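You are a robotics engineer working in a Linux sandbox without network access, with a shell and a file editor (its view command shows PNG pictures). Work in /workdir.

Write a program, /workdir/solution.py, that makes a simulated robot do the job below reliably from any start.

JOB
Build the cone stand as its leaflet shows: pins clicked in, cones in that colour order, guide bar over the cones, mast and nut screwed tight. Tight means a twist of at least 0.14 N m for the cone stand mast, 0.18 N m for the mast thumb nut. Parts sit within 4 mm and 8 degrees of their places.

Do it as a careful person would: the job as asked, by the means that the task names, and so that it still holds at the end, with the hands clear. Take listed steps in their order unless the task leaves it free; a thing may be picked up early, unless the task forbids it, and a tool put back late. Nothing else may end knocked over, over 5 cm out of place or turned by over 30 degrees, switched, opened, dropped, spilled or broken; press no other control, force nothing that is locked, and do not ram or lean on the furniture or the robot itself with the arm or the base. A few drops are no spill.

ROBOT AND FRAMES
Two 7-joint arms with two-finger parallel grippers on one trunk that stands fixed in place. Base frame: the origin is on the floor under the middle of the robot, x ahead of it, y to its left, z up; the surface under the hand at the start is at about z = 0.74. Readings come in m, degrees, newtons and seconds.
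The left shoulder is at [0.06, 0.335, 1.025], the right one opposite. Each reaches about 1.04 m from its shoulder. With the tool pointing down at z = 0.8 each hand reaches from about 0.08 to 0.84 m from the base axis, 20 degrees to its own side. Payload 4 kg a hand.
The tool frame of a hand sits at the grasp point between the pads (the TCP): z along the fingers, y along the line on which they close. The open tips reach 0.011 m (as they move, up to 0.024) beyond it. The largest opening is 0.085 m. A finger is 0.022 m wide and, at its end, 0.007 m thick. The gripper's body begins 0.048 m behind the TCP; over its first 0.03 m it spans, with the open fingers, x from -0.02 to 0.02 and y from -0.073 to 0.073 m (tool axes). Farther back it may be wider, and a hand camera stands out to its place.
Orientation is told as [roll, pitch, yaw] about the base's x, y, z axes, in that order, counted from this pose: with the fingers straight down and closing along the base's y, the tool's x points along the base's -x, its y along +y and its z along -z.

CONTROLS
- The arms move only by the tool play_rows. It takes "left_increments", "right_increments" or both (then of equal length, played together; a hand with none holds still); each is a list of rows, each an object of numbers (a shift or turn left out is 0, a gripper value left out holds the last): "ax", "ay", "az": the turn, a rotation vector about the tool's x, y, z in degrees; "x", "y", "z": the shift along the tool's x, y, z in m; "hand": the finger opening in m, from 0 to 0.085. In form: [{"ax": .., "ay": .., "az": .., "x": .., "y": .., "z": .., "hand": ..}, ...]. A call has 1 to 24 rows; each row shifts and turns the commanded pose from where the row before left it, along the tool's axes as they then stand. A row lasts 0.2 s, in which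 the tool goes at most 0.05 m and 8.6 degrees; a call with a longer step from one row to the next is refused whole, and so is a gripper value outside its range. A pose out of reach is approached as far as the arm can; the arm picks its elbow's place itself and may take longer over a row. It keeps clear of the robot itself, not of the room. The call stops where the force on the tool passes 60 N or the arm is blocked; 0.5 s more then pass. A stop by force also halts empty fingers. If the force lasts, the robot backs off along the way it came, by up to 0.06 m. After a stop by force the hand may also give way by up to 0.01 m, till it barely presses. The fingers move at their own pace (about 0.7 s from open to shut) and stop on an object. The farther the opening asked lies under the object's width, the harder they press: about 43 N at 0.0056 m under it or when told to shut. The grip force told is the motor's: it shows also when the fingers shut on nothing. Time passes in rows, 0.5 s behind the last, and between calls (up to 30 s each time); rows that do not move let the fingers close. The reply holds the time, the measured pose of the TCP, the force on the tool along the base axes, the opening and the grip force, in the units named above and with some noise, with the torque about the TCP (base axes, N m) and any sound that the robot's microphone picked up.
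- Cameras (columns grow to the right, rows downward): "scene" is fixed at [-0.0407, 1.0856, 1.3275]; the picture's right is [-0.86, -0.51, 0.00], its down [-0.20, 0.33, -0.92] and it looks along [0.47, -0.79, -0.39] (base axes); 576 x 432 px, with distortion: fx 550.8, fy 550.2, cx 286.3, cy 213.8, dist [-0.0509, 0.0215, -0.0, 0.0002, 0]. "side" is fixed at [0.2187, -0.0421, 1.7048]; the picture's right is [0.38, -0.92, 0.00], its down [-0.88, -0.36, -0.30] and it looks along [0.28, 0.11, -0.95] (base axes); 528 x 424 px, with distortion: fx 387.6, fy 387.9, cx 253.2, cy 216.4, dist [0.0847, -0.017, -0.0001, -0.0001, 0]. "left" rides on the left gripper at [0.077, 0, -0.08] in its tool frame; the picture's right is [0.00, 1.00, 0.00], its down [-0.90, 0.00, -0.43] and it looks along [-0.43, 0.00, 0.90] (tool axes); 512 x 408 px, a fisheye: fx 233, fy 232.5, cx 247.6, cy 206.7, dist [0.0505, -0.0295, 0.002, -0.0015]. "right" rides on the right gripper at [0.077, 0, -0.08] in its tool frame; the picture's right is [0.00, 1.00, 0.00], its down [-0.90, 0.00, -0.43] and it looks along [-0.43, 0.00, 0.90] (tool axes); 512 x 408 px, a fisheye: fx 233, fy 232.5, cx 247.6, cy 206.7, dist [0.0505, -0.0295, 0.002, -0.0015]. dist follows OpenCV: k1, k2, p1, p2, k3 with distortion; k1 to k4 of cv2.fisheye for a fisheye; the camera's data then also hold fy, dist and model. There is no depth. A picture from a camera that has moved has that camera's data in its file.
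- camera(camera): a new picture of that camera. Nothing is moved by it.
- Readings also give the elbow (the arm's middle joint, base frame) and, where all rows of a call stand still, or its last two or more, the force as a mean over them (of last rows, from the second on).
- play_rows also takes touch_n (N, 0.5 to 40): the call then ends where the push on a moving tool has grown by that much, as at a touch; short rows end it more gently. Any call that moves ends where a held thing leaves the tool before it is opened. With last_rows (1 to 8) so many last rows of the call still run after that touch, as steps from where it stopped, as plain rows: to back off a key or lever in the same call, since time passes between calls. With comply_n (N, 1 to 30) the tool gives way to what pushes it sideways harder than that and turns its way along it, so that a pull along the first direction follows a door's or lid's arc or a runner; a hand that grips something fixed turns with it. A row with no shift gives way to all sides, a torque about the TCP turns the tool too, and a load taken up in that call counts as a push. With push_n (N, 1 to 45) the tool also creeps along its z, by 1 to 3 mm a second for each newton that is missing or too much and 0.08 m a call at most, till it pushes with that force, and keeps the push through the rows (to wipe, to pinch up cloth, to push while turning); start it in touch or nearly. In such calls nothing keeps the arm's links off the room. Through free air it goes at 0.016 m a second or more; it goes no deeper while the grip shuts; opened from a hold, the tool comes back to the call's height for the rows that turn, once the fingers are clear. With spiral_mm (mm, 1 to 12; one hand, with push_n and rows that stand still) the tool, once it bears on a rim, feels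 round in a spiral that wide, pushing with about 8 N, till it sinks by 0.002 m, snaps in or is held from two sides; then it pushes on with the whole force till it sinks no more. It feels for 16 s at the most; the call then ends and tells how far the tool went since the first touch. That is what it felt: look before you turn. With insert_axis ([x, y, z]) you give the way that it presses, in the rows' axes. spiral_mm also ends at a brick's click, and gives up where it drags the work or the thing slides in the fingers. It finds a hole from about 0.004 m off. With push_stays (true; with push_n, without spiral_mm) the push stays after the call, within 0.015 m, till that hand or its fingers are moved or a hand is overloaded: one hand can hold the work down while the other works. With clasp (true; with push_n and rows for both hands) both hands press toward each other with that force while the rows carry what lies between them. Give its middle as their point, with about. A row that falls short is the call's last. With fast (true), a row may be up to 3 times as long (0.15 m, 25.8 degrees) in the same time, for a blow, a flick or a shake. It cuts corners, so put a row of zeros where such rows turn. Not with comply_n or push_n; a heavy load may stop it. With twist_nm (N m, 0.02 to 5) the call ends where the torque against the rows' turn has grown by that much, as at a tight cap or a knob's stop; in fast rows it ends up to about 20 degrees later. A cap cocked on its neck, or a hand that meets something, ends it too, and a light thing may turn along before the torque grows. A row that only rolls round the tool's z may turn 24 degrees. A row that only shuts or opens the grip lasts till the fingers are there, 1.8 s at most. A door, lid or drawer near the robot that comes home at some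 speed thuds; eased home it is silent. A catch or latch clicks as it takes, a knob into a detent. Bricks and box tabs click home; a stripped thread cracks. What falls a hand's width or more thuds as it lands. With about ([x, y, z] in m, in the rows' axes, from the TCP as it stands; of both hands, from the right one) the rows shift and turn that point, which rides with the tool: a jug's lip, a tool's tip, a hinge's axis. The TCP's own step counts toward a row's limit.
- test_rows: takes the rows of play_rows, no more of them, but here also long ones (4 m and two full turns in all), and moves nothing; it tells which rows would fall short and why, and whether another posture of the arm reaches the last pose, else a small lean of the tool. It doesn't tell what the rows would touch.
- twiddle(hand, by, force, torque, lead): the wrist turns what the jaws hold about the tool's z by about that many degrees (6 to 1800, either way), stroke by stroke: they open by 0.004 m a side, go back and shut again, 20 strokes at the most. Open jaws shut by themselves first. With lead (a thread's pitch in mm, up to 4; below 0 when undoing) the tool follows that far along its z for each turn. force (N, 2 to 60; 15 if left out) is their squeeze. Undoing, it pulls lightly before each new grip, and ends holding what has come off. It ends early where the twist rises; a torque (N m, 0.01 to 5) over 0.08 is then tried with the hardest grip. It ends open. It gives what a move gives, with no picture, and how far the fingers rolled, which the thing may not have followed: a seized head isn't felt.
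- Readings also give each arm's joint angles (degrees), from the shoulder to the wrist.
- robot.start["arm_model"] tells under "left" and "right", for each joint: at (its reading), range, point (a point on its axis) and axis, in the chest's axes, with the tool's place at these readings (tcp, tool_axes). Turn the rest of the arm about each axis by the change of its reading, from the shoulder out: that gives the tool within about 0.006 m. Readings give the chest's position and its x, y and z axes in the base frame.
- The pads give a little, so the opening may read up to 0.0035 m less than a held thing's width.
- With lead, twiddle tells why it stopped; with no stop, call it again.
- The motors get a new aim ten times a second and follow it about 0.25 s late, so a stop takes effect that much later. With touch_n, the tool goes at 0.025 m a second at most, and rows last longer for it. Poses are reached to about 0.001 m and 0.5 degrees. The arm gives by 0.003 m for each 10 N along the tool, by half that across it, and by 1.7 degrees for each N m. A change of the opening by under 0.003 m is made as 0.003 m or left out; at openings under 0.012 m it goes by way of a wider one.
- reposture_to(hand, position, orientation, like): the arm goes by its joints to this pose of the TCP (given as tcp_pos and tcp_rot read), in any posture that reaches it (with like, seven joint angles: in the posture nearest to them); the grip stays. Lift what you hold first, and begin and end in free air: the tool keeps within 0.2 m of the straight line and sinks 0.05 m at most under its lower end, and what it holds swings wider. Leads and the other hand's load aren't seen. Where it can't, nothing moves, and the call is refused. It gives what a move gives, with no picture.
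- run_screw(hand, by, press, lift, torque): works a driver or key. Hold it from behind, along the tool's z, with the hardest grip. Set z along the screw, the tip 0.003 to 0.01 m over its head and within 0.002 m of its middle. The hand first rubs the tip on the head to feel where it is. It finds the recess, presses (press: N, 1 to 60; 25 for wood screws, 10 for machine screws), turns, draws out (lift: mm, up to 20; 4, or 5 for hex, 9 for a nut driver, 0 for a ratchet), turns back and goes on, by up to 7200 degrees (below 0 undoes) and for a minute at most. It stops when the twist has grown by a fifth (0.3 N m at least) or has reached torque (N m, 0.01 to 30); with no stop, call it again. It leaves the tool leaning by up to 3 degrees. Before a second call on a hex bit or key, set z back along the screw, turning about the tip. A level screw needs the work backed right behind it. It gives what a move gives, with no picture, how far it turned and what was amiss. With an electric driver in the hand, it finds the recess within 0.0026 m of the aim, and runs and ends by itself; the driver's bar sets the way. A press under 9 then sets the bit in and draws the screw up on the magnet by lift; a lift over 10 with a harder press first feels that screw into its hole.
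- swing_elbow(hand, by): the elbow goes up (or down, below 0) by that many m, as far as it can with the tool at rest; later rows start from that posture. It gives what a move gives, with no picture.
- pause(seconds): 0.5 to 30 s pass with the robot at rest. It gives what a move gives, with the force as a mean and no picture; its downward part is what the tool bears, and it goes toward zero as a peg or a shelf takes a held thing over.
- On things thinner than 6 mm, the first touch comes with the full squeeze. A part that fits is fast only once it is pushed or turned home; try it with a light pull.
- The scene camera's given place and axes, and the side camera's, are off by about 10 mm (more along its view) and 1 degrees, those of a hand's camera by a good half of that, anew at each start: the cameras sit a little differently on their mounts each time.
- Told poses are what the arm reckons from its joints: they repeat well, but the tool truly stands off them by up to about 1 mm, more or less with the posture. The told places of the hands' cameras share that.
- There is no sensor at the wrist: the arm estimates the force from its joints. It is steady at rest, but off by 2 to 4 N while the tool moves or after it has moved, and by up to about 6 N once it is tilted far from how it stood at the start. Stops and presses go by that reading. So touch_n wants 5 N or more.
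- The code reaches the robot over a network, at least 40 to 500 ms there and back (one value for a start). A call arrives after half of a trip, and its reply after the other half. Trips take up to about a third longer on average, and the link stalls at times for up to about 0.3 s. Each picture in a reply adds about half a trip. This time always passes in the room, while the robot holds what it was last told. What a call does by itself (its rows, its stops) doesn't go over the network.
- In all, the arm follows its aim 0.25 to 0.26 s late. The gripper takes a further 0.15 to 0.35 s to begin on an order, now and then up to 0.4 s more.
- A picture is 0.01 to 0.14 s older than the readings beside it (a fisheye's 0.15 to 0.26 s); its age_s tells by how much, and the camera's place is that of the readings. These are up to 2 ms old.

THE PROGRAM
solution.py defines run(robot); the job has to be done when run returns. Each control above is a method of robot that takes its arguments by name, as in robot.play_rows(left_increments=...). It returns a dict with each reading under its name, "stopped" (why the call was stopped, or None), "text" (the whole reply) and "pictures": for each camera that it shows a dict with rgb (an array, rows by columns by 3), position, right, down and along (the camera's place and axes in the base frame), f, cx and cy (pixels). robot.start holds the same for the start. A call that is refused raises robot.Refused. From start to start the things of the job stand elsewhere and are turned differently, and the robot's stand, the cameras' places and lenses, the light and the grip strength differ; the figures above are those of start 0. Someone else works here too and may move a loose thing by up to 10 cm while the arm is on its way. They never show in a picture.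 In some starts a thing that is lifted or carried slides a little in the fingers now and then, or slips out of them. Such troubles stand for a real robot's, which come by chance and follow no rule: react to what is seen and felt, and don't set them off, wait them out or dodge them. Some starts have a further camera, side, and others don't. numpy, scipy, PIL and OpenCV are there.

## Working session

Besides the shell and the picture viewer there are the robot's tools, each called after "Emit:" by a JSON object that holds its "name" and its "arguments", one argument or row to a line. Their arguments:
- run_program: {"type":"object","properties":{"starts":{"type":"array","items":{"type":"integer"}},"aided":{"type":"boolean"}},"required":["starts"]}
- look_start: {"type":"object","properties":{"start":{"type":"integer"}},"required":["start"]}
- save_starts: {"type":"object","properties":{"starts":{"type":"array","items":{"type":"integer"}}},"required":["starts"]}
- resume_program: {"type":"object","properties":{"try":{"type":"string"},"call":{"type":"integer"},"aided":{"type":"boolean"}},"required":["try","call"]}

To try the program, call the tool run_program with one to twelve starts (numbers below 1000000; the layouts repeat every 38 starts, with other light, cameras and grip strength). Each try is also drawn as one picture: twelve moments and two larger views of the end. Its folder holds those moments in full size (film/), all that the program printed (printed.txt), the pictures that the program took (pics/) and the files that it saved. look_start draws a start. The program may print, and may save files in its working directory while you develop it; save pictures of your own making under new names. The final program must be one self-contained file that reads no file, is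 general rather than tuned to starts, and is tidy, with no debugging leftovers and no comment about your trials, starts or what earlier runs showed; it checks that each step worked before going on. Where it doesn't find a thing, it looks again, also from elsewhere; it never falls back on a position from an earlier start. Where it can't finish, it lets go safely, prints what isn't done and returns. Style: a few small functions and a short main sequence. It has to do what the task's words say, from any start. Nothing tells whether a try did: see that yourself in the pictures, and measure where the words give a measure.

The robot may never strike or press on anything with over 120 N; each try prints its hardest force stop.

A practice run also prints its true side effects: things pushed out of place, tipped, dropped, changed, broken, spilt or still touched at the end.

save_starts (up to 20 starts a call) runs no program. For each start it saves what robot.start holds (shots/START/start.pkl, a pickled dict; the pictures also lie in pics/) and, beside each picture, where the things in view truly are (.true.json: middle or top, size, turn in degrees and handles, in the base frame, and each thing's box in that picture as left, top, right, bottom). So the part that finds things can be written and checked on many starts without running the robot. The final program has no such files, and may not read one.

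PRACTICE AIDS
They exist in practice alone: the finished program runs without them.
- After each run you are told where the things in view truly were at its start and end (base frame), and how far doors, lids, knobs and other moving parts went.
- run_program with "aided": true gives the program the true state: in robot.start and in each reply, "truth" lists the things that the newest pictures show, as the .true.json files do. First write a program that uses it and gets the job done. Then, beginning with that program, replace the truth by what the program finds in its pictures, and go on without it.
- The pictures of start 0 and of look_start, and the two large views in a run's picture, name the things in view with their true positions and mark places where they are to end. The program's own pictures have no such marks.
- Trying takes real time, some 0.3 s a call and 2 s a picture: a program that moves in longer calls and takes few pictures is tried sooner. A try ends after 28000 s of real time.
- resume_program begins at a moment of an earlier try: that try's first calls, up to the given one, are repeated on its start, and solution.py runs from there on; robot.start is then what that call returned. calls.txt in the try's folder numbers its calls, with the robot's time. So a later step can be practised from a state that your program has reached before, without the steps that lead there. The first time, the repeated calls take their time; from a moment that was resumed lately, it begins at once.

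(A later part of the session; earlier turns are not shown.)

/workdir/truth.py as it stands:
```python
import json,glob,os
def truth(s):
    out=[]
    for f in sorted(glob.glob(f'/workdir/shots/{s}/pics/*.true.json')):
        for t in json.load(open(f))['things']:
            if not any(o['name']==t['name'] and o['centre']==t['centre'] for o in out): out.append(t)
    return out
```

View /workdir/tmp/scene_0.png

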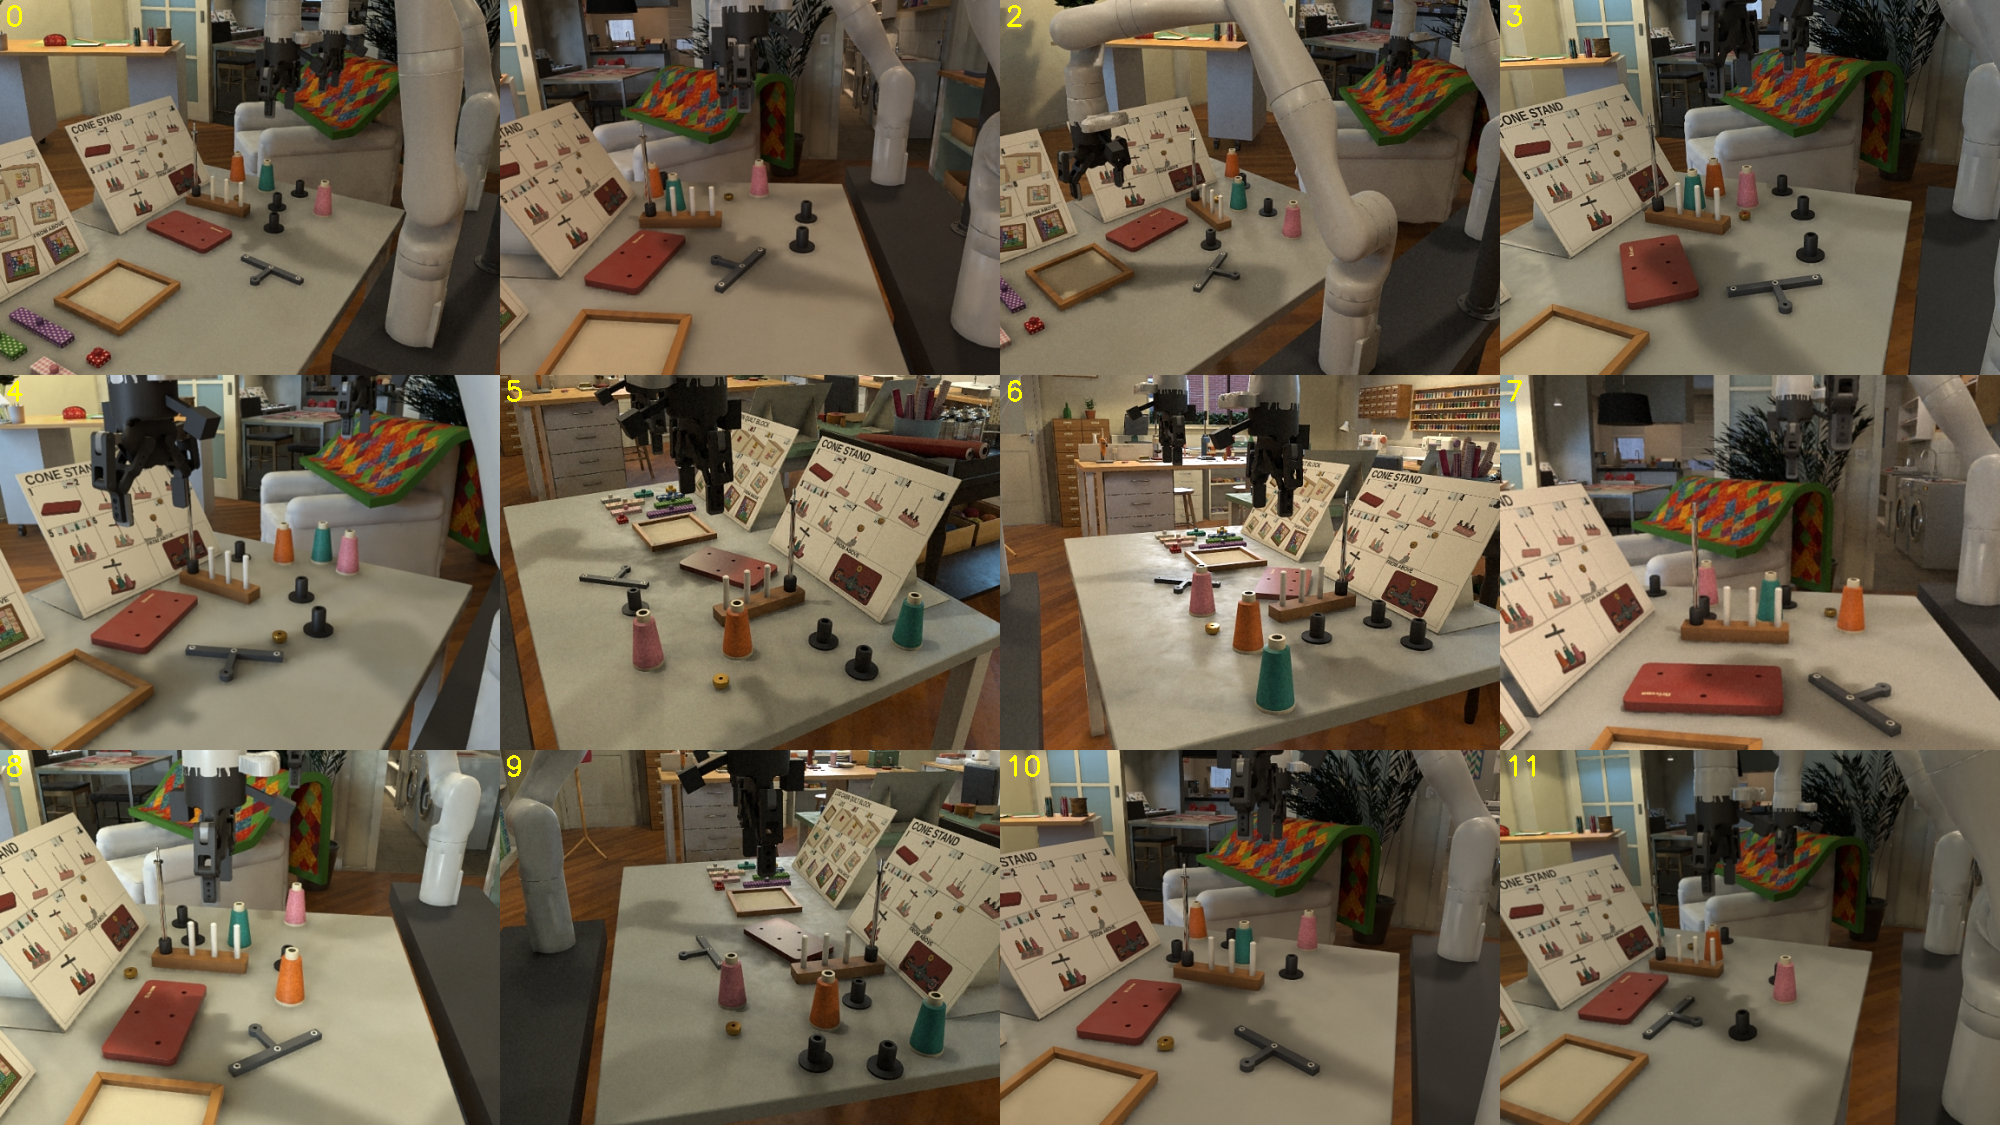

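View /workdir/tmp/side_12.png

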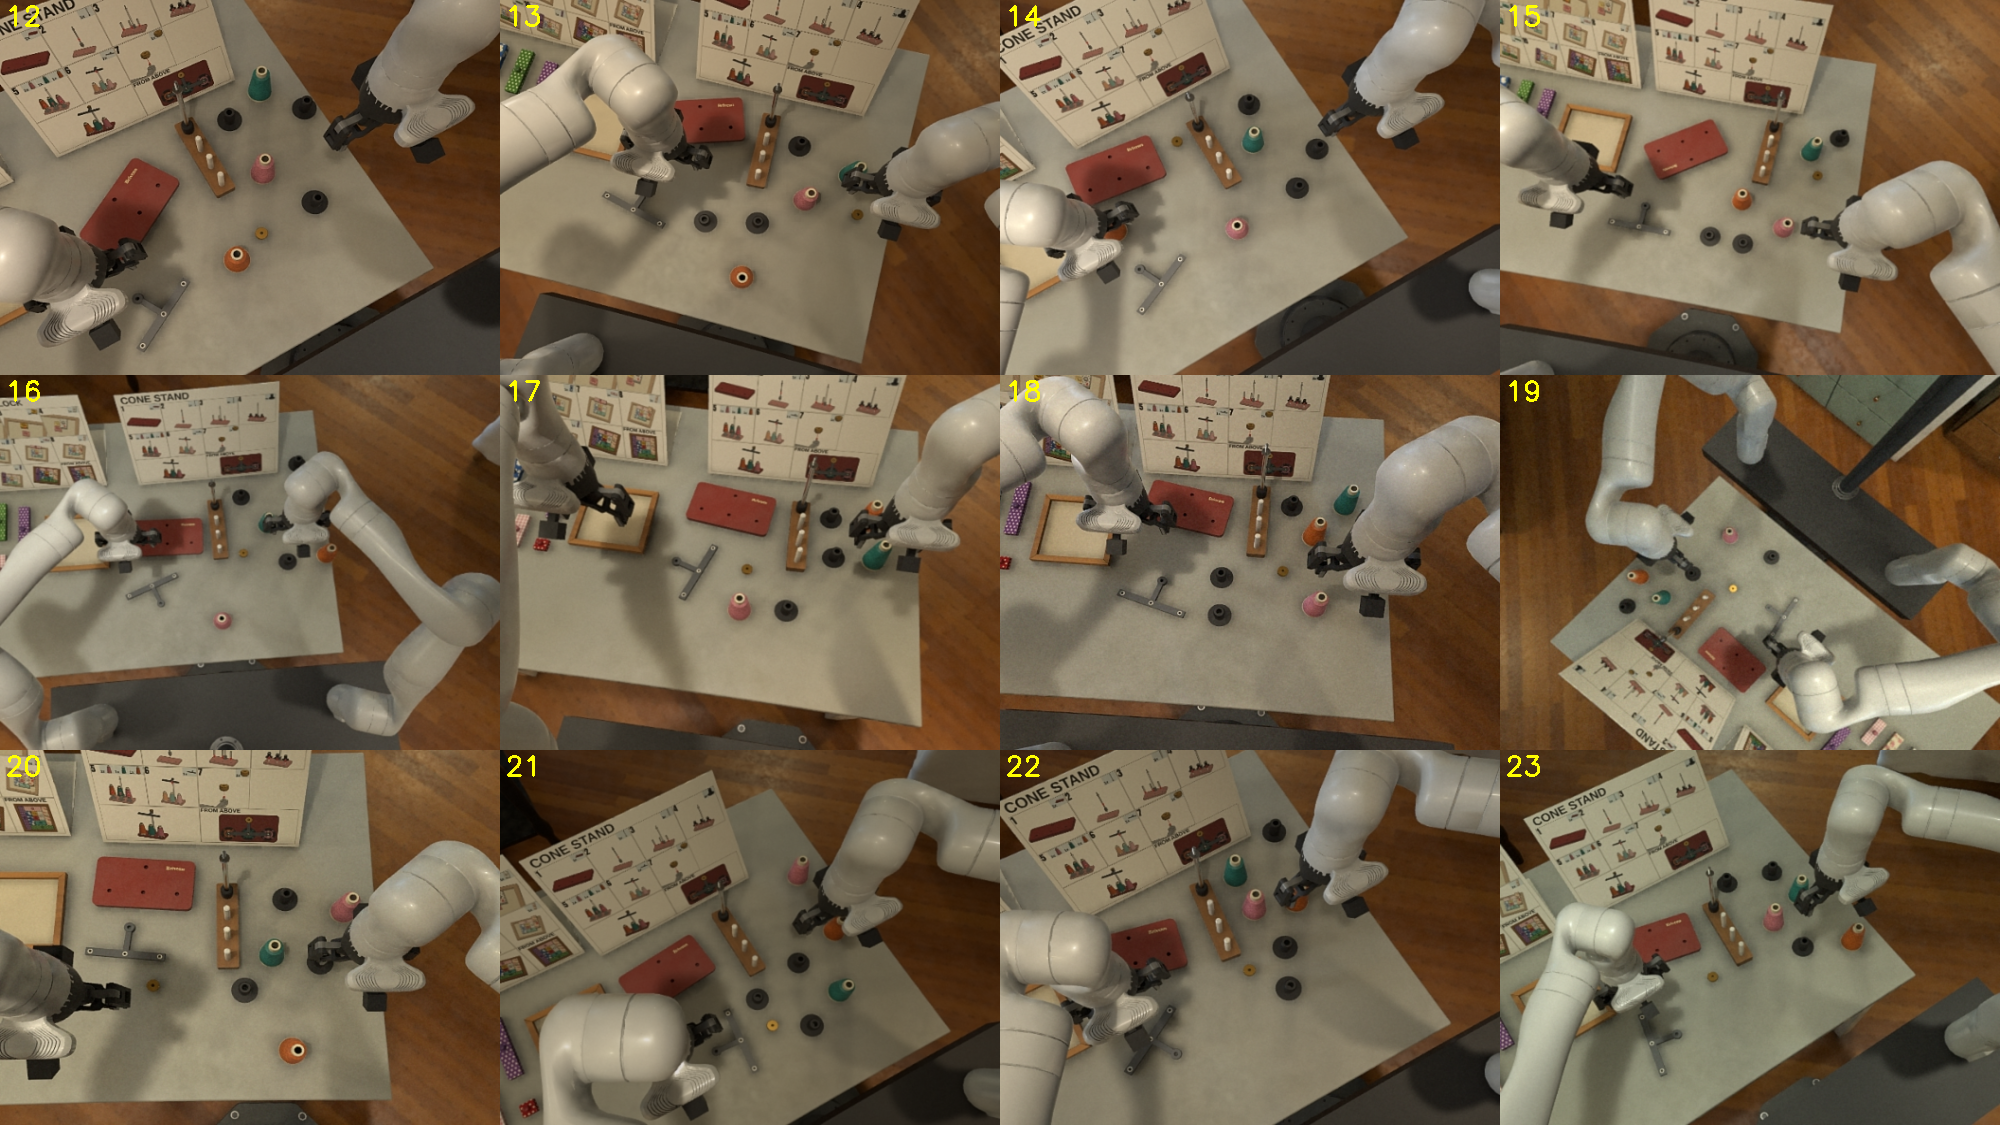

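```bash
cd /workdir; python3 -c "
from truth import *
import pickle,numpy as np
D={}
for s in range(40):
    T=truth(s)
    st=pickle.load(open(f'shots/{s}/start.pkl','rb'))
    D.setdefault('L',[]).append(st['left_tcp_pos']+st['left_tcp_rot']);D.setdefault('R',[]).append(st['right_tcp_pos']+st['right_tcp_rot'])
    for t in T: D.setdefault(t['name'],[]).append(t['centre']+[t['yaw']]+t['size']+t['foot_top_z'])
    p=st['pictures']['left']
    print(s,len(st['pictures']),p['rgb'].shape,p['f'],p['dist'],[ (t['name'][11:],t['centre'][:2],t['yaw']) for t in T if t['name'] in('cone stand base','cone stand leaflet')])
np.set_printoptions(suppress=True,linewidth=200)
for k,v in D.items():
    v=np.array(v);print(k,len(v));print('  ',v.min(0));print('  ',v.max(0))
"
```

```text
0 4 (408, 512, 3) 233.0 [ 0.0505 -0.0295  0.002  -0.0015] [('base', [0.64, 0.242], 173.0)]
1 4 (408, 512, 3) 233.0 [ 0.0505 -0.0295  0.002  -0.0015] [('base', [0.65, 0.172], -102.0), ('leaflet', [0.874, 0.035], -90.0)]
2 4 (408, 512, 3) 233.0 [ 0.0505 -0.0295  0.002  -0.0015] [('base', [0.714, 0.297], -82.0)]
3 4 (408, 512, 3) 233.0 [ 0.0505 -0.0295  0.002  -0.0015] [('base', [0.6, 0.137], -49.0)]
4 4 (408, 512, 3) 233.0 [ 0.0505 -0.0295  0.002  -0.0015] [('base', [0.671, 0.296], -76.0)]
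5 4 (408, 512, 3) 233.0 [ 0.0505 -0.0295  0.002  -0.0015] [('base', [0.63, 0.173], 119.0)]
6 4 (408, 512, 3) 233.0 [ 0.0505 -0.0295  0.002  -0.0015] [('base', [0.7, 0.129], 56.0)]
7 4 (408, 512, 3) 233.0 [ 0.0505 -0.0295  0.002  -0.0015] [('base', [0.593, 0.172], 5.0)]
8 4 (408, 512, 3) 233.0 [ 0.0505 -0.0295  0.002  -0.0015] [('base', [0.64, 0.302], -91.0)]
9 4 (408, 512, 3) 233.0 [ 0.0505 -0.0295  0.002  -0.0015] [('base', [0.593, 0.228], -67.0)]
10 4 (408, 512, 3) 233.0 [ 0.0505 -0.0295  0.002  -0.0015] [('base', [0.645, 0.186], -83.0)]
11 4 (408, 512, 3) 233.0 [ 0.0505 -0.0295  0.002  -0.0015] [('base', [0.729, 0.221], -82.0)]
12 4 (408, 512, 3) 233.0 [ 0.0505 -0.0295  0.002  -0.0015] [('base', [0.604, 0.266], -59.0)]
13 4 (408, 512, 3) 233.0 [ 0.0505 -0.0295  0.002  -0.0015] [('base', [0.664, 0.245], -71.0), ('leaflet', [0.876, 0.082], -89.0)]
14 4 (408, 512, 3) 233.0 [ 0.0505 -0.0295  0.002  -0.0015] [('base', [0.727, 0.24], -97.0)]
15 4 (408, 512, 3) 233.0 [ 0.0505 -0.0295  0.002  -0.0015] [('base', [0.713, 0.127], 126.0)]
16 4 (408, 512, 3) 233.0 [ 0.0505 -0.0295  0.002  -0.0015] [('base', [0.59, 0.125], -92.0)]
17 4 (408, 512, 3) 233.0 [ 0.0505 -0.0295  0.002  -0.0015] [('base', [0.715, 0.209], -97.0)]
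18 4 (408, 512, 3) 233.0 [ 0.0505 -0.0295  0.002  -0.0015] [('base', [0.677, 0.133], -101.0), ('leaflet', [0.874, 0.046], -89.0)]
19 4 (408, 512, 3) 233.0 [ 0.0505 -0.0295  0.002  -0.0015] [('base', [0.652, 0.125], -91.0), ('leaflet', [0.842, 0.015], -88.0)]
20 4 (408, 512, 3) 233.0 [ 0.0505 -0.0295  0.002  -0.0015] [('base', [0.759, 0.283], -94.0)]
21 4 (408, 512, 3) 233.0 [ 0.0505 -0.0295  0.002  -0.0015] [('base', [0.63, 0.149], -83.0), ('leaflet', [0.857, 0.062], -87.0)]
22 4 (408, 512, 3) 233.0 [ 0.0505 -0.0295  0.002  -0.0015] [('base', [0.644, 0.187], -103.0), ('leaflet', [0.87, 0.038], -89.0)]
23 4 (408, 512, 3) 233.0 [ 0.0505 -0.0295  0.002  -0.0015] [('base', [0.667, 0.128], -103.0)]
24 4 (408, 512, 3) 233.0 [ 0.0505 -0.0295  0.002  -0.0015] [('base', [0.68, 0.107], 86.0), ('leaflet', [0.872, -0.042], -91.0)]
25 4 (408, 512, 3) 233.0 [ 0.0505 -0.0295  0.002  -0.0015] [('base', [0.699, 0.281], 94.0)]
26 4 (408, 512, 3) 233.0 [ 0.0505 -0.0295  0.002  -0.0015] [('base', [0.638, 0.244], -89.0)]
27 4 (408, 512, 3) 233.0 [ 0.0505 -0.0295  0.002  -0.0015] [('base', [0.705, 0.061], -101.0)]
28 4 (408, 512, 3) 233.0 [ 0.0505 -0.0295  0.002  -0.0015] [('base', [0.731, 0.104], 88.0), ('leaflet', [0.925, -0.031], -91.0)]
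29 4 (408, 512, 3) 233.0 [ 0.0505 -0.0295  0.002  -0.0015] [('base', [0.672, 0.213], 104.0)]
30 4 (408, 512, 3) 233.0 [ 0.0505 -0.0295  0.002  -0.0015] [('base', [0.646, 0.144], -73.0)]
31 4 (408, 512, 3) 233.0 [ 0.0505 -0.0295  0.002  -0.0015] [('base', [0.62, 0.178], -95.0), ('leaflet', [0.844, -0.05], -88.0)]
32 4 (408, 512, 3) 233.0 [ 0.0505 -0.0295  0.002  -0.0015] [('base', [0.671, 0.084], -78.0)]
33 4 (408, 512, 3) 233.0 [ 0.0505 -0.0295  0.002  -0.0015] [('base', [0.543, -0.044], 92.0), ('leaflet', [0.326, 0.065], 90.0)]
34 4 (408, 512, 3) 233.0 [ 0.0505 -0.0295  0.002  -0.0015] [('base', [0.655, 0.103], -84.0)]
35 4 (408, 512, 3) 233.0 [ 0.0505 -0.0295  0.002  -0.0015] [('base', [0.688, 0.201], -95.0), ('leaflet', [0.903, 0.138], -87.0)]
36 4 (408, 512, 3) 233.0 [ 0.0505 -0.0295  0.002  -0.0015] [('base', [0.724, 0.206], -104.0)]
37 4 (408, 512, 3) 233.0 [ 0.0505 -0.0295  0.002  -0.0015] [('base', [0.71, 0.214], 111.0)]
38 4 (408, 512, 3) 233.0 [ 0.0505 -0.0295  0.002  -0.0015] [('base', [0.64, 0.242], 173.0), ('leaflet', [0.878, 0.138], -89.0)]
39 4 (408, 512, 3) 233.0 [ 0.0505 -0.0295  0.002  -0.0015] [('base', [0.65, 0.171], -102.0), ('leaflet', [0.874, 0.035], -90.0)]
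L 40
   [ 0.4144  0.1127  0.9823 -0.2    -0.2    -0.4   ]
   [0.5611 0.513  1.0875 0.1    0.2    0.1   ]
R 40
   [ 0.3761 -0.5482  0.981  -0.3    -0.2    -0.2   ]
   [ 0.5361 -0.0076  1.0866  0.1     0.1     0.1   ]
cone stand base 40
   [   0.543   -0.044    0.748 -104.       0.206    0.115    0.016    0.74     0.756]
   [  0.759   0.302   0.748 173.      0.206   0.115   0.016   0.74    0.756]
cone holder 120
   [   0.301   -0.365    0.762 -179.       0.054    0.051    0.045    0.74     0.785]
   [  0.829   0.317   0.762 173.      0.054   0.051   0.045   0.74    0.785]
hemming thread cone 120
   [   0.27    -0.334    0.789 -178.       0.054    0.051    0.098    0.74     0.838]
   [  0.898   0.314   0.789 175.      0.054   0.051   0.098   0.74    0.838]
thread guide bar 40
   [   0.368   -0.054    0.746 -171.       0.16     0.078    0.012    0.74     0.752]
   [  0.728   0.344   0.746 177.      0.16    0.078   0.012   0.74    0.752]
cone stand mast 40
   [   0.468   -0.107    0.869 -101.       0.026    0.025    0.226    0.756    0.982]
   [ 0.814  0.119  0.869 83.     0.026  0.025  0.226  0.756  0.982]
spool pin 120
   [   0.48    -0.11     0.796 -101.       0.012    0.012    0.08     0.756    0.836]
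   [ 0.759  0.143  0.796 83.     0.012  0.012  0.08   0.756  0.836]
mast thumb nut 40
   [   0.312   -0.359    0.747 -172.       0.026    0.025    0.015    0.74     0.755]
   [  0.797   0.35    0.747 178.      0.026   0.025   0.015   0.74    0.755]
pin block 36
   [   0.537   -0.109    0.753 -100.       0.044    0.19     0.026    0.74     0.766]
   [ 0.744  0.11   0.753 83.     0.044  0.19   0.026  0.74   0.766]
quilt block frame 37
   [  0.595  -0.335   0.749 -90.      0.179   0.179   0.018   0.74    0.758]
   [ 0.695  0.535  0.749 90.     0.179  0.179  0.018  0.74   0.758]
cone stand leaflet 13
   [  0.326  -0.05    0.873 -91.      0.42    0.193   0.265   0.74    1.005]
   [ 0.925  0.138  0.873 90.     0.42   0.193  0.265  0.74   1.005]
square patch 13
   [  0.495   0.485   0.753 -90.      0.03    0.03    0.026   0.74    0.766]
   [  0.595   0.685   0.753 -90.      0.03    0.03    0.026   0.74    0.766]
strip patch 4
   [  0.645   0.635   0.753 -90.      0.03    0.15    0.026   0.74    0.766]
   [  0.695   0.685   0.753 -90.      0.03    0.15    0.026   0.74    0.766]
```

```bash
cd /workdir; grep -A12 "== 33" tmp/layouts.txt; python3 -c "
import pickle,cv2,numpy as np
st=pickle.load(open('shots/33/start.pkl','rb'))
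ims=[cv2.resize(st['pictures'][c]['rgb'][:,:,::-1],(768,612)) for c in ['scene','side','left','right']]
cv2.imwrite('tmp/a.png',np.vstack([np.hstack(ims[:2]),np.hstack(ims[2:])]))
"
```

```text
== 33 ['scene', 'right', 'left', 'side'] [0.5032, 0.2062, 0.9916] [0.5085, -0.192, 1.0055] [0.0001, 0.0, 1.0248] [ 1.2239 -0.4633  1.2249]
    cone holder [(0.811, 0.317), (0.748, 0.22), (0.666, 0.218)] [0.054, 0.051, 0.045] [0.74, 0.785]
    cone stand base [(0.543, -0.044, 92.0)] [0.206, 0.115, 0.016] [0.74, 0.756]
    cone stand leaflet [(0.326, 0.065, 90.0)] [0.42, 0.193, 0.265] [0.74, 1.005]
    cone stand mast [(0.468, 0.119, 83.0)] [0.026, 0.025, 0.226] [0.756, 0.982]
    hemming thread cone [(0.499, 0.293), (0.536, 0.21), (0.754, 0.104)] [0.054, 0.051, 0.098] [0.74, 0.838]
    mast thumb nut [(0.715, -0.204, 80.0)] [0.026, 0.025, 0.015] [0.74, 0.755]
    pin block [(0.537, 0.11, 83.0)] [0.044, 0.19, 0.026] [0.74, 0.766]
    quilt block frame [(0.605, -0.335, 90.0)] [0.179, 0.179, 0.018] [0.74, 0.758]
    spool pin 3 [0.012, 0.012, 0.08]
    thread guide bar [(0.728, -0.054, -117.0)] [0.16, 0.078, 0.012] [0.74, 0.752]
== 34 ['scene', 'right', 'left', 'side'] [0.4309, 0.1622, 1.0857] [0.467, -0.278, 1.0486] [-0.0001, -0.0001, 1.0247] [0.1589 0.7106 1.1519]
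    cone holder [(0.421, -0.147), (0.386, -0.29), (0.522, -0.19)] [0.054, 0.051, 0.045] [0.74, 0.785]
```

View /workdir/tmp/a.png

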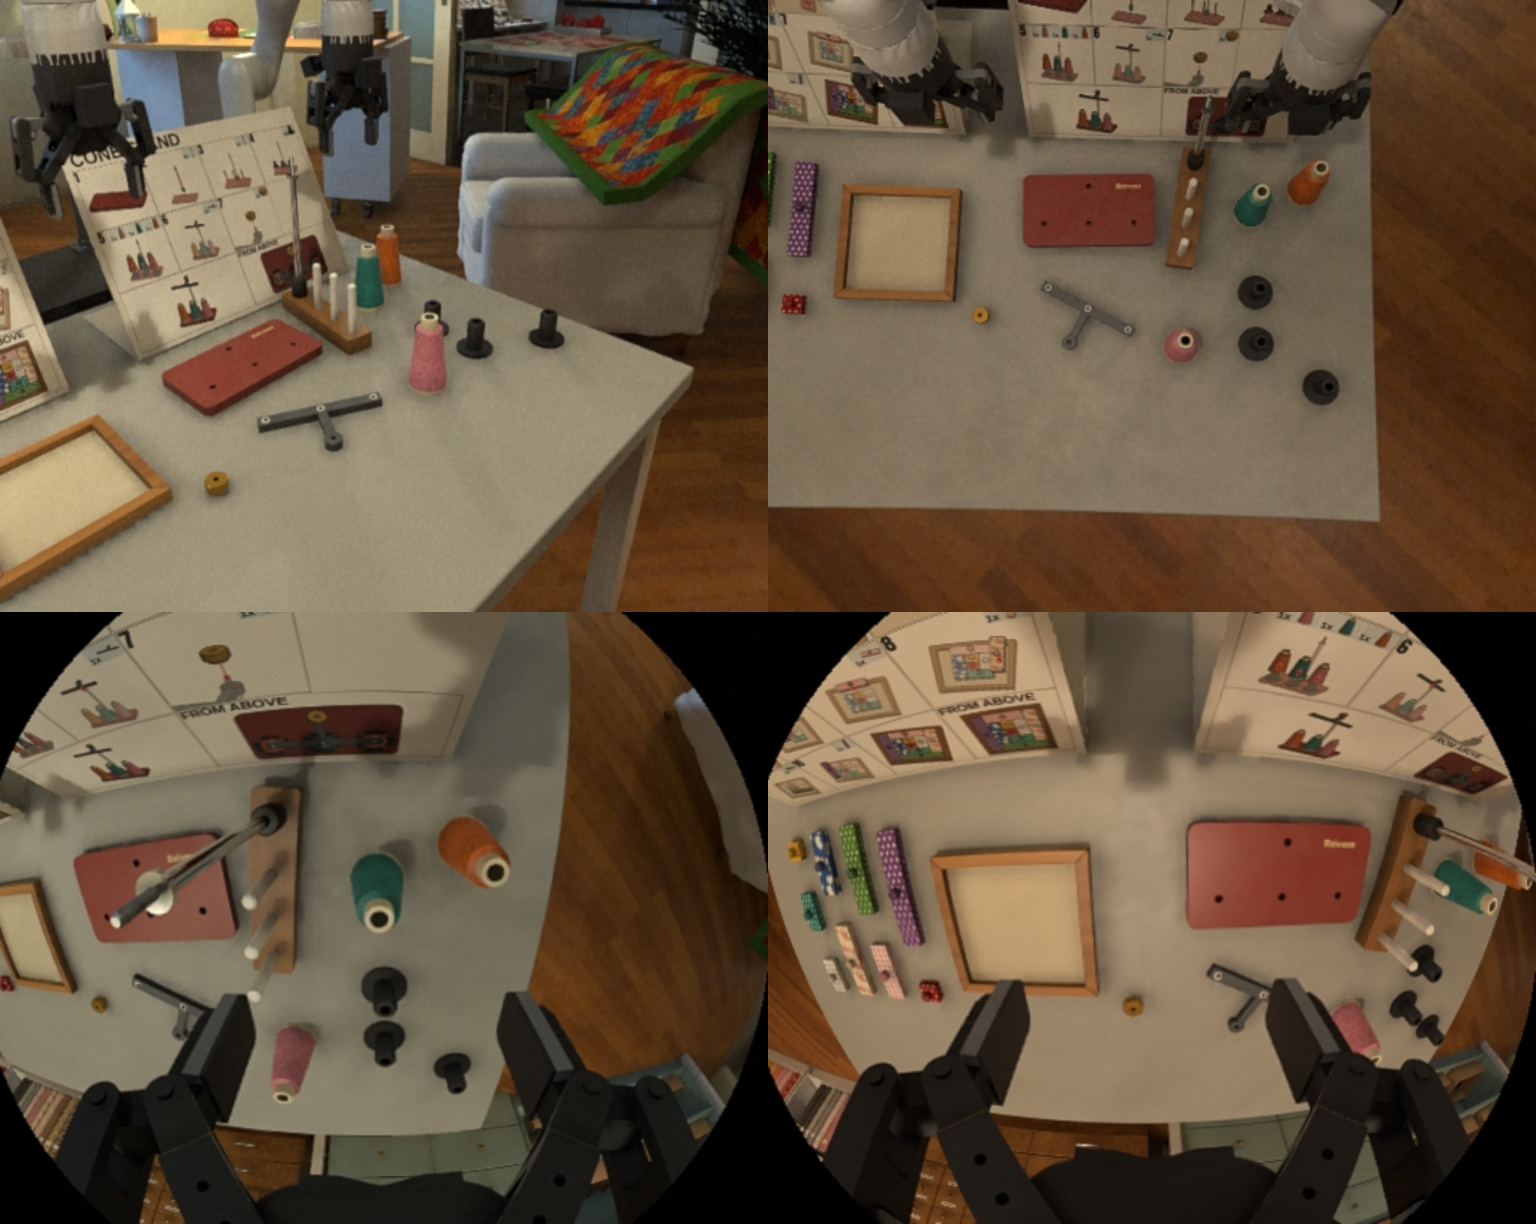

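View /workdir/tmp/side_24.png

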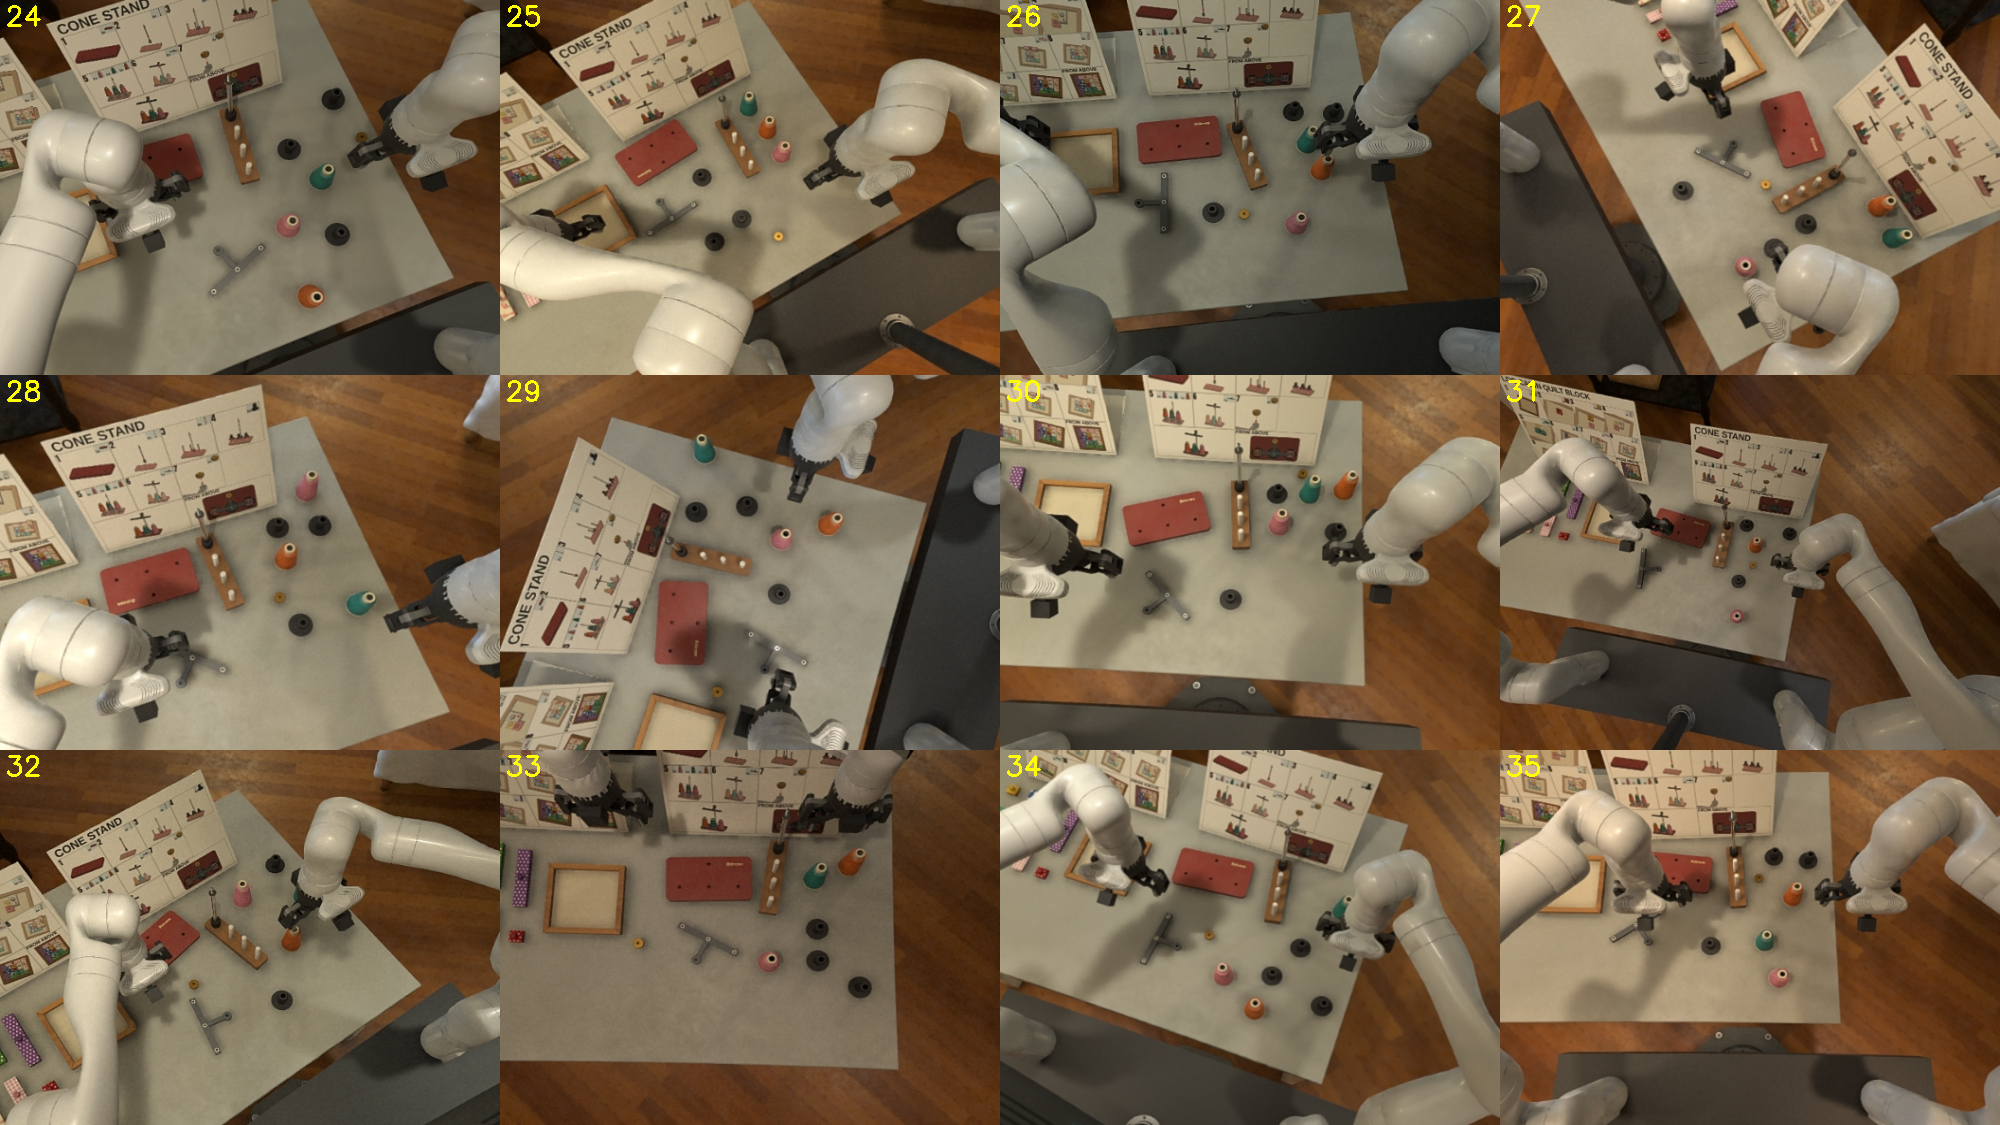

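```bash
cd /workdir; mkdir -p dev; cat > dev/lib0.py <<'E'
import numpy as np, cv2, pickle, time
from scipy.spatial.transform import Rotation as Rot
np.set_printoptions(suppress=True,precision=4,linewidth=200)
DOWN=np.diag([-1.,1.,-1.])
def rpy(r,p,y): return Rot.from_euler('xyz',[r,p,y],degrees=True).as_matrix()@DOWN
class Arm:
    def __init__(s,robot,side):
        s.robot=robot; s.side=side; s.note(robot.start)
    def note(s,r):
        s.r=r
        s.p=np.array(r[s.side+'_tcp_pos']); s.R=rpy(*r[s.side+'_tcp_rot'])
        s.F=np.array(r[s.side+'_contact_force']); s.w=r[s.side+'_grip_width']; s.q=r[s.side+'_joint angles']
        s.T=np.array(r[s.side+'_torque'])
        return r
    def rows(s,p,R=None,step=0.045,turn=8,n=None):
        R=s.R if R is None else R
        d=np.array(p)-s.p; a=Rot.from_matrix(s.R.T@R).as_rotvec()
        n=n or max(1,int(np.ceil(max(np.linalg.norm(d)/step,np.degrees(np.linalg.norm(a))/turn))))
        out=[]
        for i in range(n):
            Ri=s.R@Rot.from_rotvec(a*i/n).as_matrix()
            out.append(dict(zip(['x','y','z','ax','ay','az'],map(float,[*(Ri.T@d/n),*np.degrees(a/n)]))))
        return out
    def play(s,rows,**k):
        for i in range(0,len(rows),24):
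            r=s.note(s.robot.play_rows(**{s.side+'_increments':rows[i:i+24]},**k))
            if r['stopped']: print('stopped',r['stopped']); break
        return r
    def go(s,p,R=None,step=0.045,turn=8,n=None,**k):
        r=s.play(s.rows(p,R,step,turn,n),**k)
        print(s.side,'go',np.array(p),'err',(s.p-p)*1000,r[s.side+'_tcp_rot'],'F',s.F,'t',r['time'],list(r['pictures']))
        return r
    def grip(s,w):
        r=s.play([{'hand':w}]); print('grip',w,s.w,r[s.side+'_grasp_force'],'F',s.F); return r
    def snap(s,name,cam=None):
        r=s.note(s.robot.camera(camera=cam or s.side))
        pic=r['pictures'][cam or s.side]
        pickle.dump(dict(pic=pic,p=s.p,R=s.R,w=s.w,truth=r.get('truth')),open(name+'.pkl','wb'))
        return pic
E
cat > dev/e1.py <<'E'
def run(robot):
    L=Arm(robot,'left');Rr=Arm(robot,'right')
    print(robot.start.get('truth'))
    r=L.go([0.55,0.24,1.08]); print(r['text']); print([k for k in r])
    for i,(p,pit) in enumerate([([0.68,0.24,1.03],-35),([0.76,0.26,1.03],-35),([0.76,0.17,1.06],-35),([0.76,0.06,1.06],-35),([0.76,0.0,1.05],-35),([0.76,0.19,1.05],-35),([0.74,0.22,0.93],-35)]):
        L.go(p,rpy(0,pit,0)); L.snap(f's{i}')
    print(L.r['text'])
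E
cat dev/lib0.py dev/e1.py > solution.py
```

```text
(no output)
```

Emit:
{"name": "run_program", "arguments": {
  "starts": [0],
  "aided": true
}}

```text
start 0: the program crashed; ended at 3 s after 3 calls; force stops 0; side effects: none; picture: runs/003_start0/film.png
truly, at the start (base frame, m): cone stand base middle [0.64, 0.242, 0.748], turned 173.0 degrees; cone holder middle [0.504, -0.136, 0.762], turned -121.0 degrees; hemming thread cone middle [0.722, -0.131, 0.789], turned -26.0 degrees; cone holder middle [0.518, -0.015, 0.762], turned -178.0 degrees; hemming thread cone middle [0.606, -0.113, 0.789], turned -156.0 degrees; cone holder middle [0.465, 0.105, 0.762], turned 31.0 degrees; hemming thread cone middle [0.392, -0.048, 0.789], turned -34.0 degrees; thread guide bar middle [0.381, 0.317, 0.746], turned -7.0 degrees; cone stand mast middle [0.729, 0.084, 0.869], turned -86.0 degrees; spool pin middle [0.585, 0.075, 0.796], turned -86.0 degrees; spool pin middle [0.63, 0.078, 0.796], turned -86.0 degrees; spool pin middle [0.675, 0.081, 0.796], turned -86.0 degrees; mast thumb nut middle [0.638, 0.003, 0.747], turned 75.0 degrees; pin block middle [0.66, 0.08, 0.753], turned -86.0 degrees
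truly, at the end (base frame, m): cone stand base middle [0.64, 0.242, 0.748], turned 173.0 degrees; cone holder middle [0.504, -0.136, 0.762], turned -121.0 degrees; hemming thread cone middle [0.722, -0.131, 0.789], turned -26.0 degrees; cone holder middle [0.518, -0.015, 0.762], turned -178.0 degrees; hemming thread cone middle [0.606, -0.113, 0.789], turned -156.0 degrees; cone holder middle [0.465, 0.105, 0.762], turned 31.0 degrees; hemming thread cone middle [0.392, -0.048, 0.789], turned -34.0 degrees; thread guide bar middle [0.381, 0.317, 0.746], turned -7.0 degrees; cone stand mast middle [0.729, 0.084, 0.869], turned -86.0 degrees; spool pin middle [0.585, 0.075, 0.796], turned -86.0 degrees; spool pin middle [0.63, 0.078, 0.796], turned -86.0 degrees; spool pin middle [0.675, 0.081, 0.796], turned -86.0 degrees; mast thumb nut middle [0.638, 0.003, 0.747], turned 75.0 degrees; cone stand leaflet middle [0.878, 0.138, 0.873], turned -89.0 degrees; pin block middle [0.66, 0.08, 0.753], turned -86.0 degrees; quilt block frame middle [0.595, 0.535, 0.749], turned -90.0 degrees
12, 0.012, 0.08], 'yaw': -86.0, 'tilt': 0, 'foot_top_z': [0.756, 0.836]}, {'name': 'spool pin', 'centre': [0.675, 0.081, 0.796], 'size': [0.012, 0.012, 0.08], 'yaw': -86.0, 'tilt': 0, 'foot_top_z': [0.756, 0.836]}, {'name': 'mast thumb nut', 'centre': [0.638, 0.003, 0.747], 'size': [0.026, 0.025, 0.015], 'yaw': 75.0, 'tilt': 0, 'foot_top_z': [0.74, 0.755]}, {'name': 'pin block', 'centre': [0.66, 0.08, 0.753], 'size': [0.044, 0.19, 0.026], 'yaw': -86.0, 'tilt': 0, 'foot_top_z': [0.74, 0.766]}]
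left go [0.55 0.24 1.08] err [0.2 0.4 0. ] [-0.1, 0.2, -0.1] F [-2.6 -0.5  0.2] t 1.4 []
time: 1.4
left_tcp_pos: [0.5502, 0.2404, 1.08]
left_tcp_rot: [-0.1, 0.2, -0.1]
left_contact_force: [-2.6, -0.5, 0.2]
left_torque: [0.15, -0.29, -0.11]
left_grip_width: 0.0853
left_grasp_force: 0.2
left_joint angles: [-1.0, 27.6, -19.9, 65.8, 8.9, 88.2, 163.1]
left_elbow: [0.2531, 0.339, 1.399]
right_tcp_pos: [0.437, -0.1414, 1.0792]
right_tcp_rot: [0.0, 0.0, -0.1]
right_contact_force: [0.2, -0.1, -0.2]
right_torque: [0.01, 0.03, -0.01]
right_grip_width: 0.0853
right_grasp_force: 0.0
right_joint angles: [-1.6, 19.5, -40.2, 81.5, 12.5, 83.5, 141.5]
right_elbow: [0.1959, -0.341, 1.423]
left joints allow a turn about the tool's z of: [20.0, -360.0]
chest position: [0.0001, 0.0, 1.0247]
chest axes: [[1.0, 0.0, 0.0001], [0.0, 1.0, 0.0], [-0.0001, 0.0, 1.0]]
['stopped', 'text', 'time', 'left_tcp_pos', 'left_tcp_rot', 'left_contact_force', 'left_torque', 'left_grip_width', 'left_grasp_force', 'left_joint angles', 'left_elbow', 'right_tcp_pos', 'right_tcp_rot', 'right_contact_force', 'right_torque', 'right_grip_width', 'right_grasp_force', 'right_joint angles', 'right_elbow', "left joints allow a turn about the tool's z of", 'chest position', 'chest axes', 'truth', 'pictures']
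left go [0.68 0.24 1.03] err [0.1 0.2 0.9] [0.1, -35.0, 0.0] F [-0.5 -1.5  0.2] t 3.0 []
Traceback (most recent call last):
  File "solution.py", line 45, in run
    L.go(p,rpy(0,pit,0)); L.snap(f's{i}')
                          ~~~~~~^^^^^^^^^
  File "solution.py", line 36, in snap
    r=s.note(s.robot.camera(camera=cam or s.side))
  File "solution.py", line 11, in note
    s.p=np.array(r[s.side+'_tcp_pos']); s.R=rpy(*r[s.side+'_tcp_rot'])
                 ~^^^^^^^^^^^^^^^^^^^
KeyError: 'left_tcp_pos'
```

```bash
cd /workdir; sed -i 's/r=s.note(s.robot.camera(camera=cam or s.side))/r=s.robot.camera(camera=cam or s.side); s.camreply=r/' dev/lib0.py
cat > dev/e1.py <<'E'
def run(robot):
    L=Arm(robot,'left');Rr=Arm(robot,'right')
    r=L.go([0.55,0.24,1.08])
    for i,(p,pit) in enumerate([([0.68,0.24,1.03],-35),([0.76,0.26,1.03],-35),([0.76,0.17,1.06],-35),([0.76,0.06,1.06],-35),([0.76,0.0,1.05],-35),([0.76,0.19,1.05],-35),([0.74,0.22,0.93],-35)]):
        L.go(p,rpy(0,pit,0)); L.snap(f's{i}')
    print(L.camreply['text'],list(L.camreply))
E
cat dev/lib0.py dev/e1.py > solution.py
```

```text
(no output)
```

Emit:
{"name": "run_program", "arguments": {
  "starts": [0]
}}

```text
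start 0: the program ran to its end; ended at 14 s after 15 calls; force stops 0; side effects: none; picture: runs/004_start0/film.png
truly, at the start (base frame, m): cone stand base middle [0.64, 0.242, 0.748], turned 173.0 degrees; cone holder middle [0.504, -0.136, 0.762], turned -121.0 degrees; hemming thread cone middle [0.722, -0.131, 0.789], turned -26.0 degrees; cone holder middle [0.518, -0.015, 0.762], turned -178.0 degrees; hemming thread cone middle [0.606, -0.113, 0.789], turned -156.0 degrees; cone holder middle [0.465, 0.105, 0.762], turned 31.0 degrees; hemming thread cone middle [0.392, -0.048, 0.789], turned -34.0 degrees; thread guide bar middle [0.381, 0.317, 0.746], turned -7.0 degrees; cone stand mast middle [0.729, 0.084, 0.869], turned -86.0 degrees; spool pin middle [0.585, 0.075, 0.796], turned -86.0 degrees; spool pin middle [0.63, 0.078, 0.796], turned -86.0 degrees; spool pin middle [0.675, 0.081, 0.796], turned -86.0 degrees; mast thumb nut middle [0.638, 0.003, 0.747], turned 75.0 degrees; pin block middle [0.66, 0.08, 0.753], turned -86.0 degrees
truly, at the end (base frame, m): cone stand base middle [0.64, 0.242, 0.748], turned 173.0 degrees; cone holder middle [0.504, -0.136, 0.762], turned -121.0 degrees; hemming thread cone middle [0.722, -0.131, 0.789], turned -26.0 degrees; cone holder middle [0.518, -0.015, 0.762], turned -178.0 degrees; hemming thread cone middle [0.606, -0.113, 0.789], turned -156.0 degrees; cone holder middle [0.465, 0.105, 0.762], turned 31.0 degrees; hemming thread cone middle [0.392, -0.048, 0.789], turned -34.0 degrees; thread guide bar middle [0.381, 0.317, 0.746], turned -7.0 degrees; cone stand mast middle [0.729, 0.084, 0.869], turned -86.0 degrees; spool pin middle [0.585, 0.075, 0.796], turned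 -86.0 degrees; spool pin middle [0.63, 0.078, 0.796], turned -86.0 degrees; spool pin middle [0.675, 0.081, 0.796], turned -86.0 degrees; mast thumb nut middle [0.638, 0.003, 0.747], turned 75.0 degrees; cone stand leaflet middle [0.878, 0.138, 0.873], turned -89.0 degrees; pin block middle [0.66, 0.08, 0.753], turned -86.0 degrees; quilt block frame middle [0.595, 0.535, 0.749], turned -90.0 degrees
left go [0.55 0.24 1.08] err [-1.1  0.1  0.6] [0.0, 0.0, -0.1] F [-0.6 -0.6  0.6] t 2.1 []
left go [0.68 0.24 1.03] err [ 0.8 -0.3 -0.7] [0.0, -34.9, -0.2] F [-0.5 -1.2  0.5] t 4.5 []
left go [0.76 0.26 1.03] err [0.3 0.9 0.2] [0.0, -35.0, 0.3] F [-0.9 -1.  -0.1] t 5.6 []
left go [0.76 0.17 1.06] err [-0.1  0.9  0.6] [0.0, -35.1, 0.2] F [ 0.  -1.2 -1.1] t 7.6 []
left go [0.76 0.06 1.06] err [-1.1 -1.  -0.4] [0.1, -35.0, -0.3] F [ 0.8 -1.1  1.1] t 9.1 []
left go [0.76 0.   1.05] err [ 0.   0.6 -0.5] [0.1, -35.0, -0.3] F [-1.  -1.2 -0.7] t 10.2 []
left go [0.76 0.19 1.05] err [ 0.4 -1.4 -1.6] [-0.2, -34.9, 0.5] F [-1.8 -0.9  0.1] t 12.7 []
left go [0.74 0.22 0.93] err [-0.8 -0.5  0.6] [-0.1, -35.0, -0.1] F [-0.3 -1.2 -0.3] t 14.1 []
taken ['stopped', 'text', 'taken', 'pictures']
```

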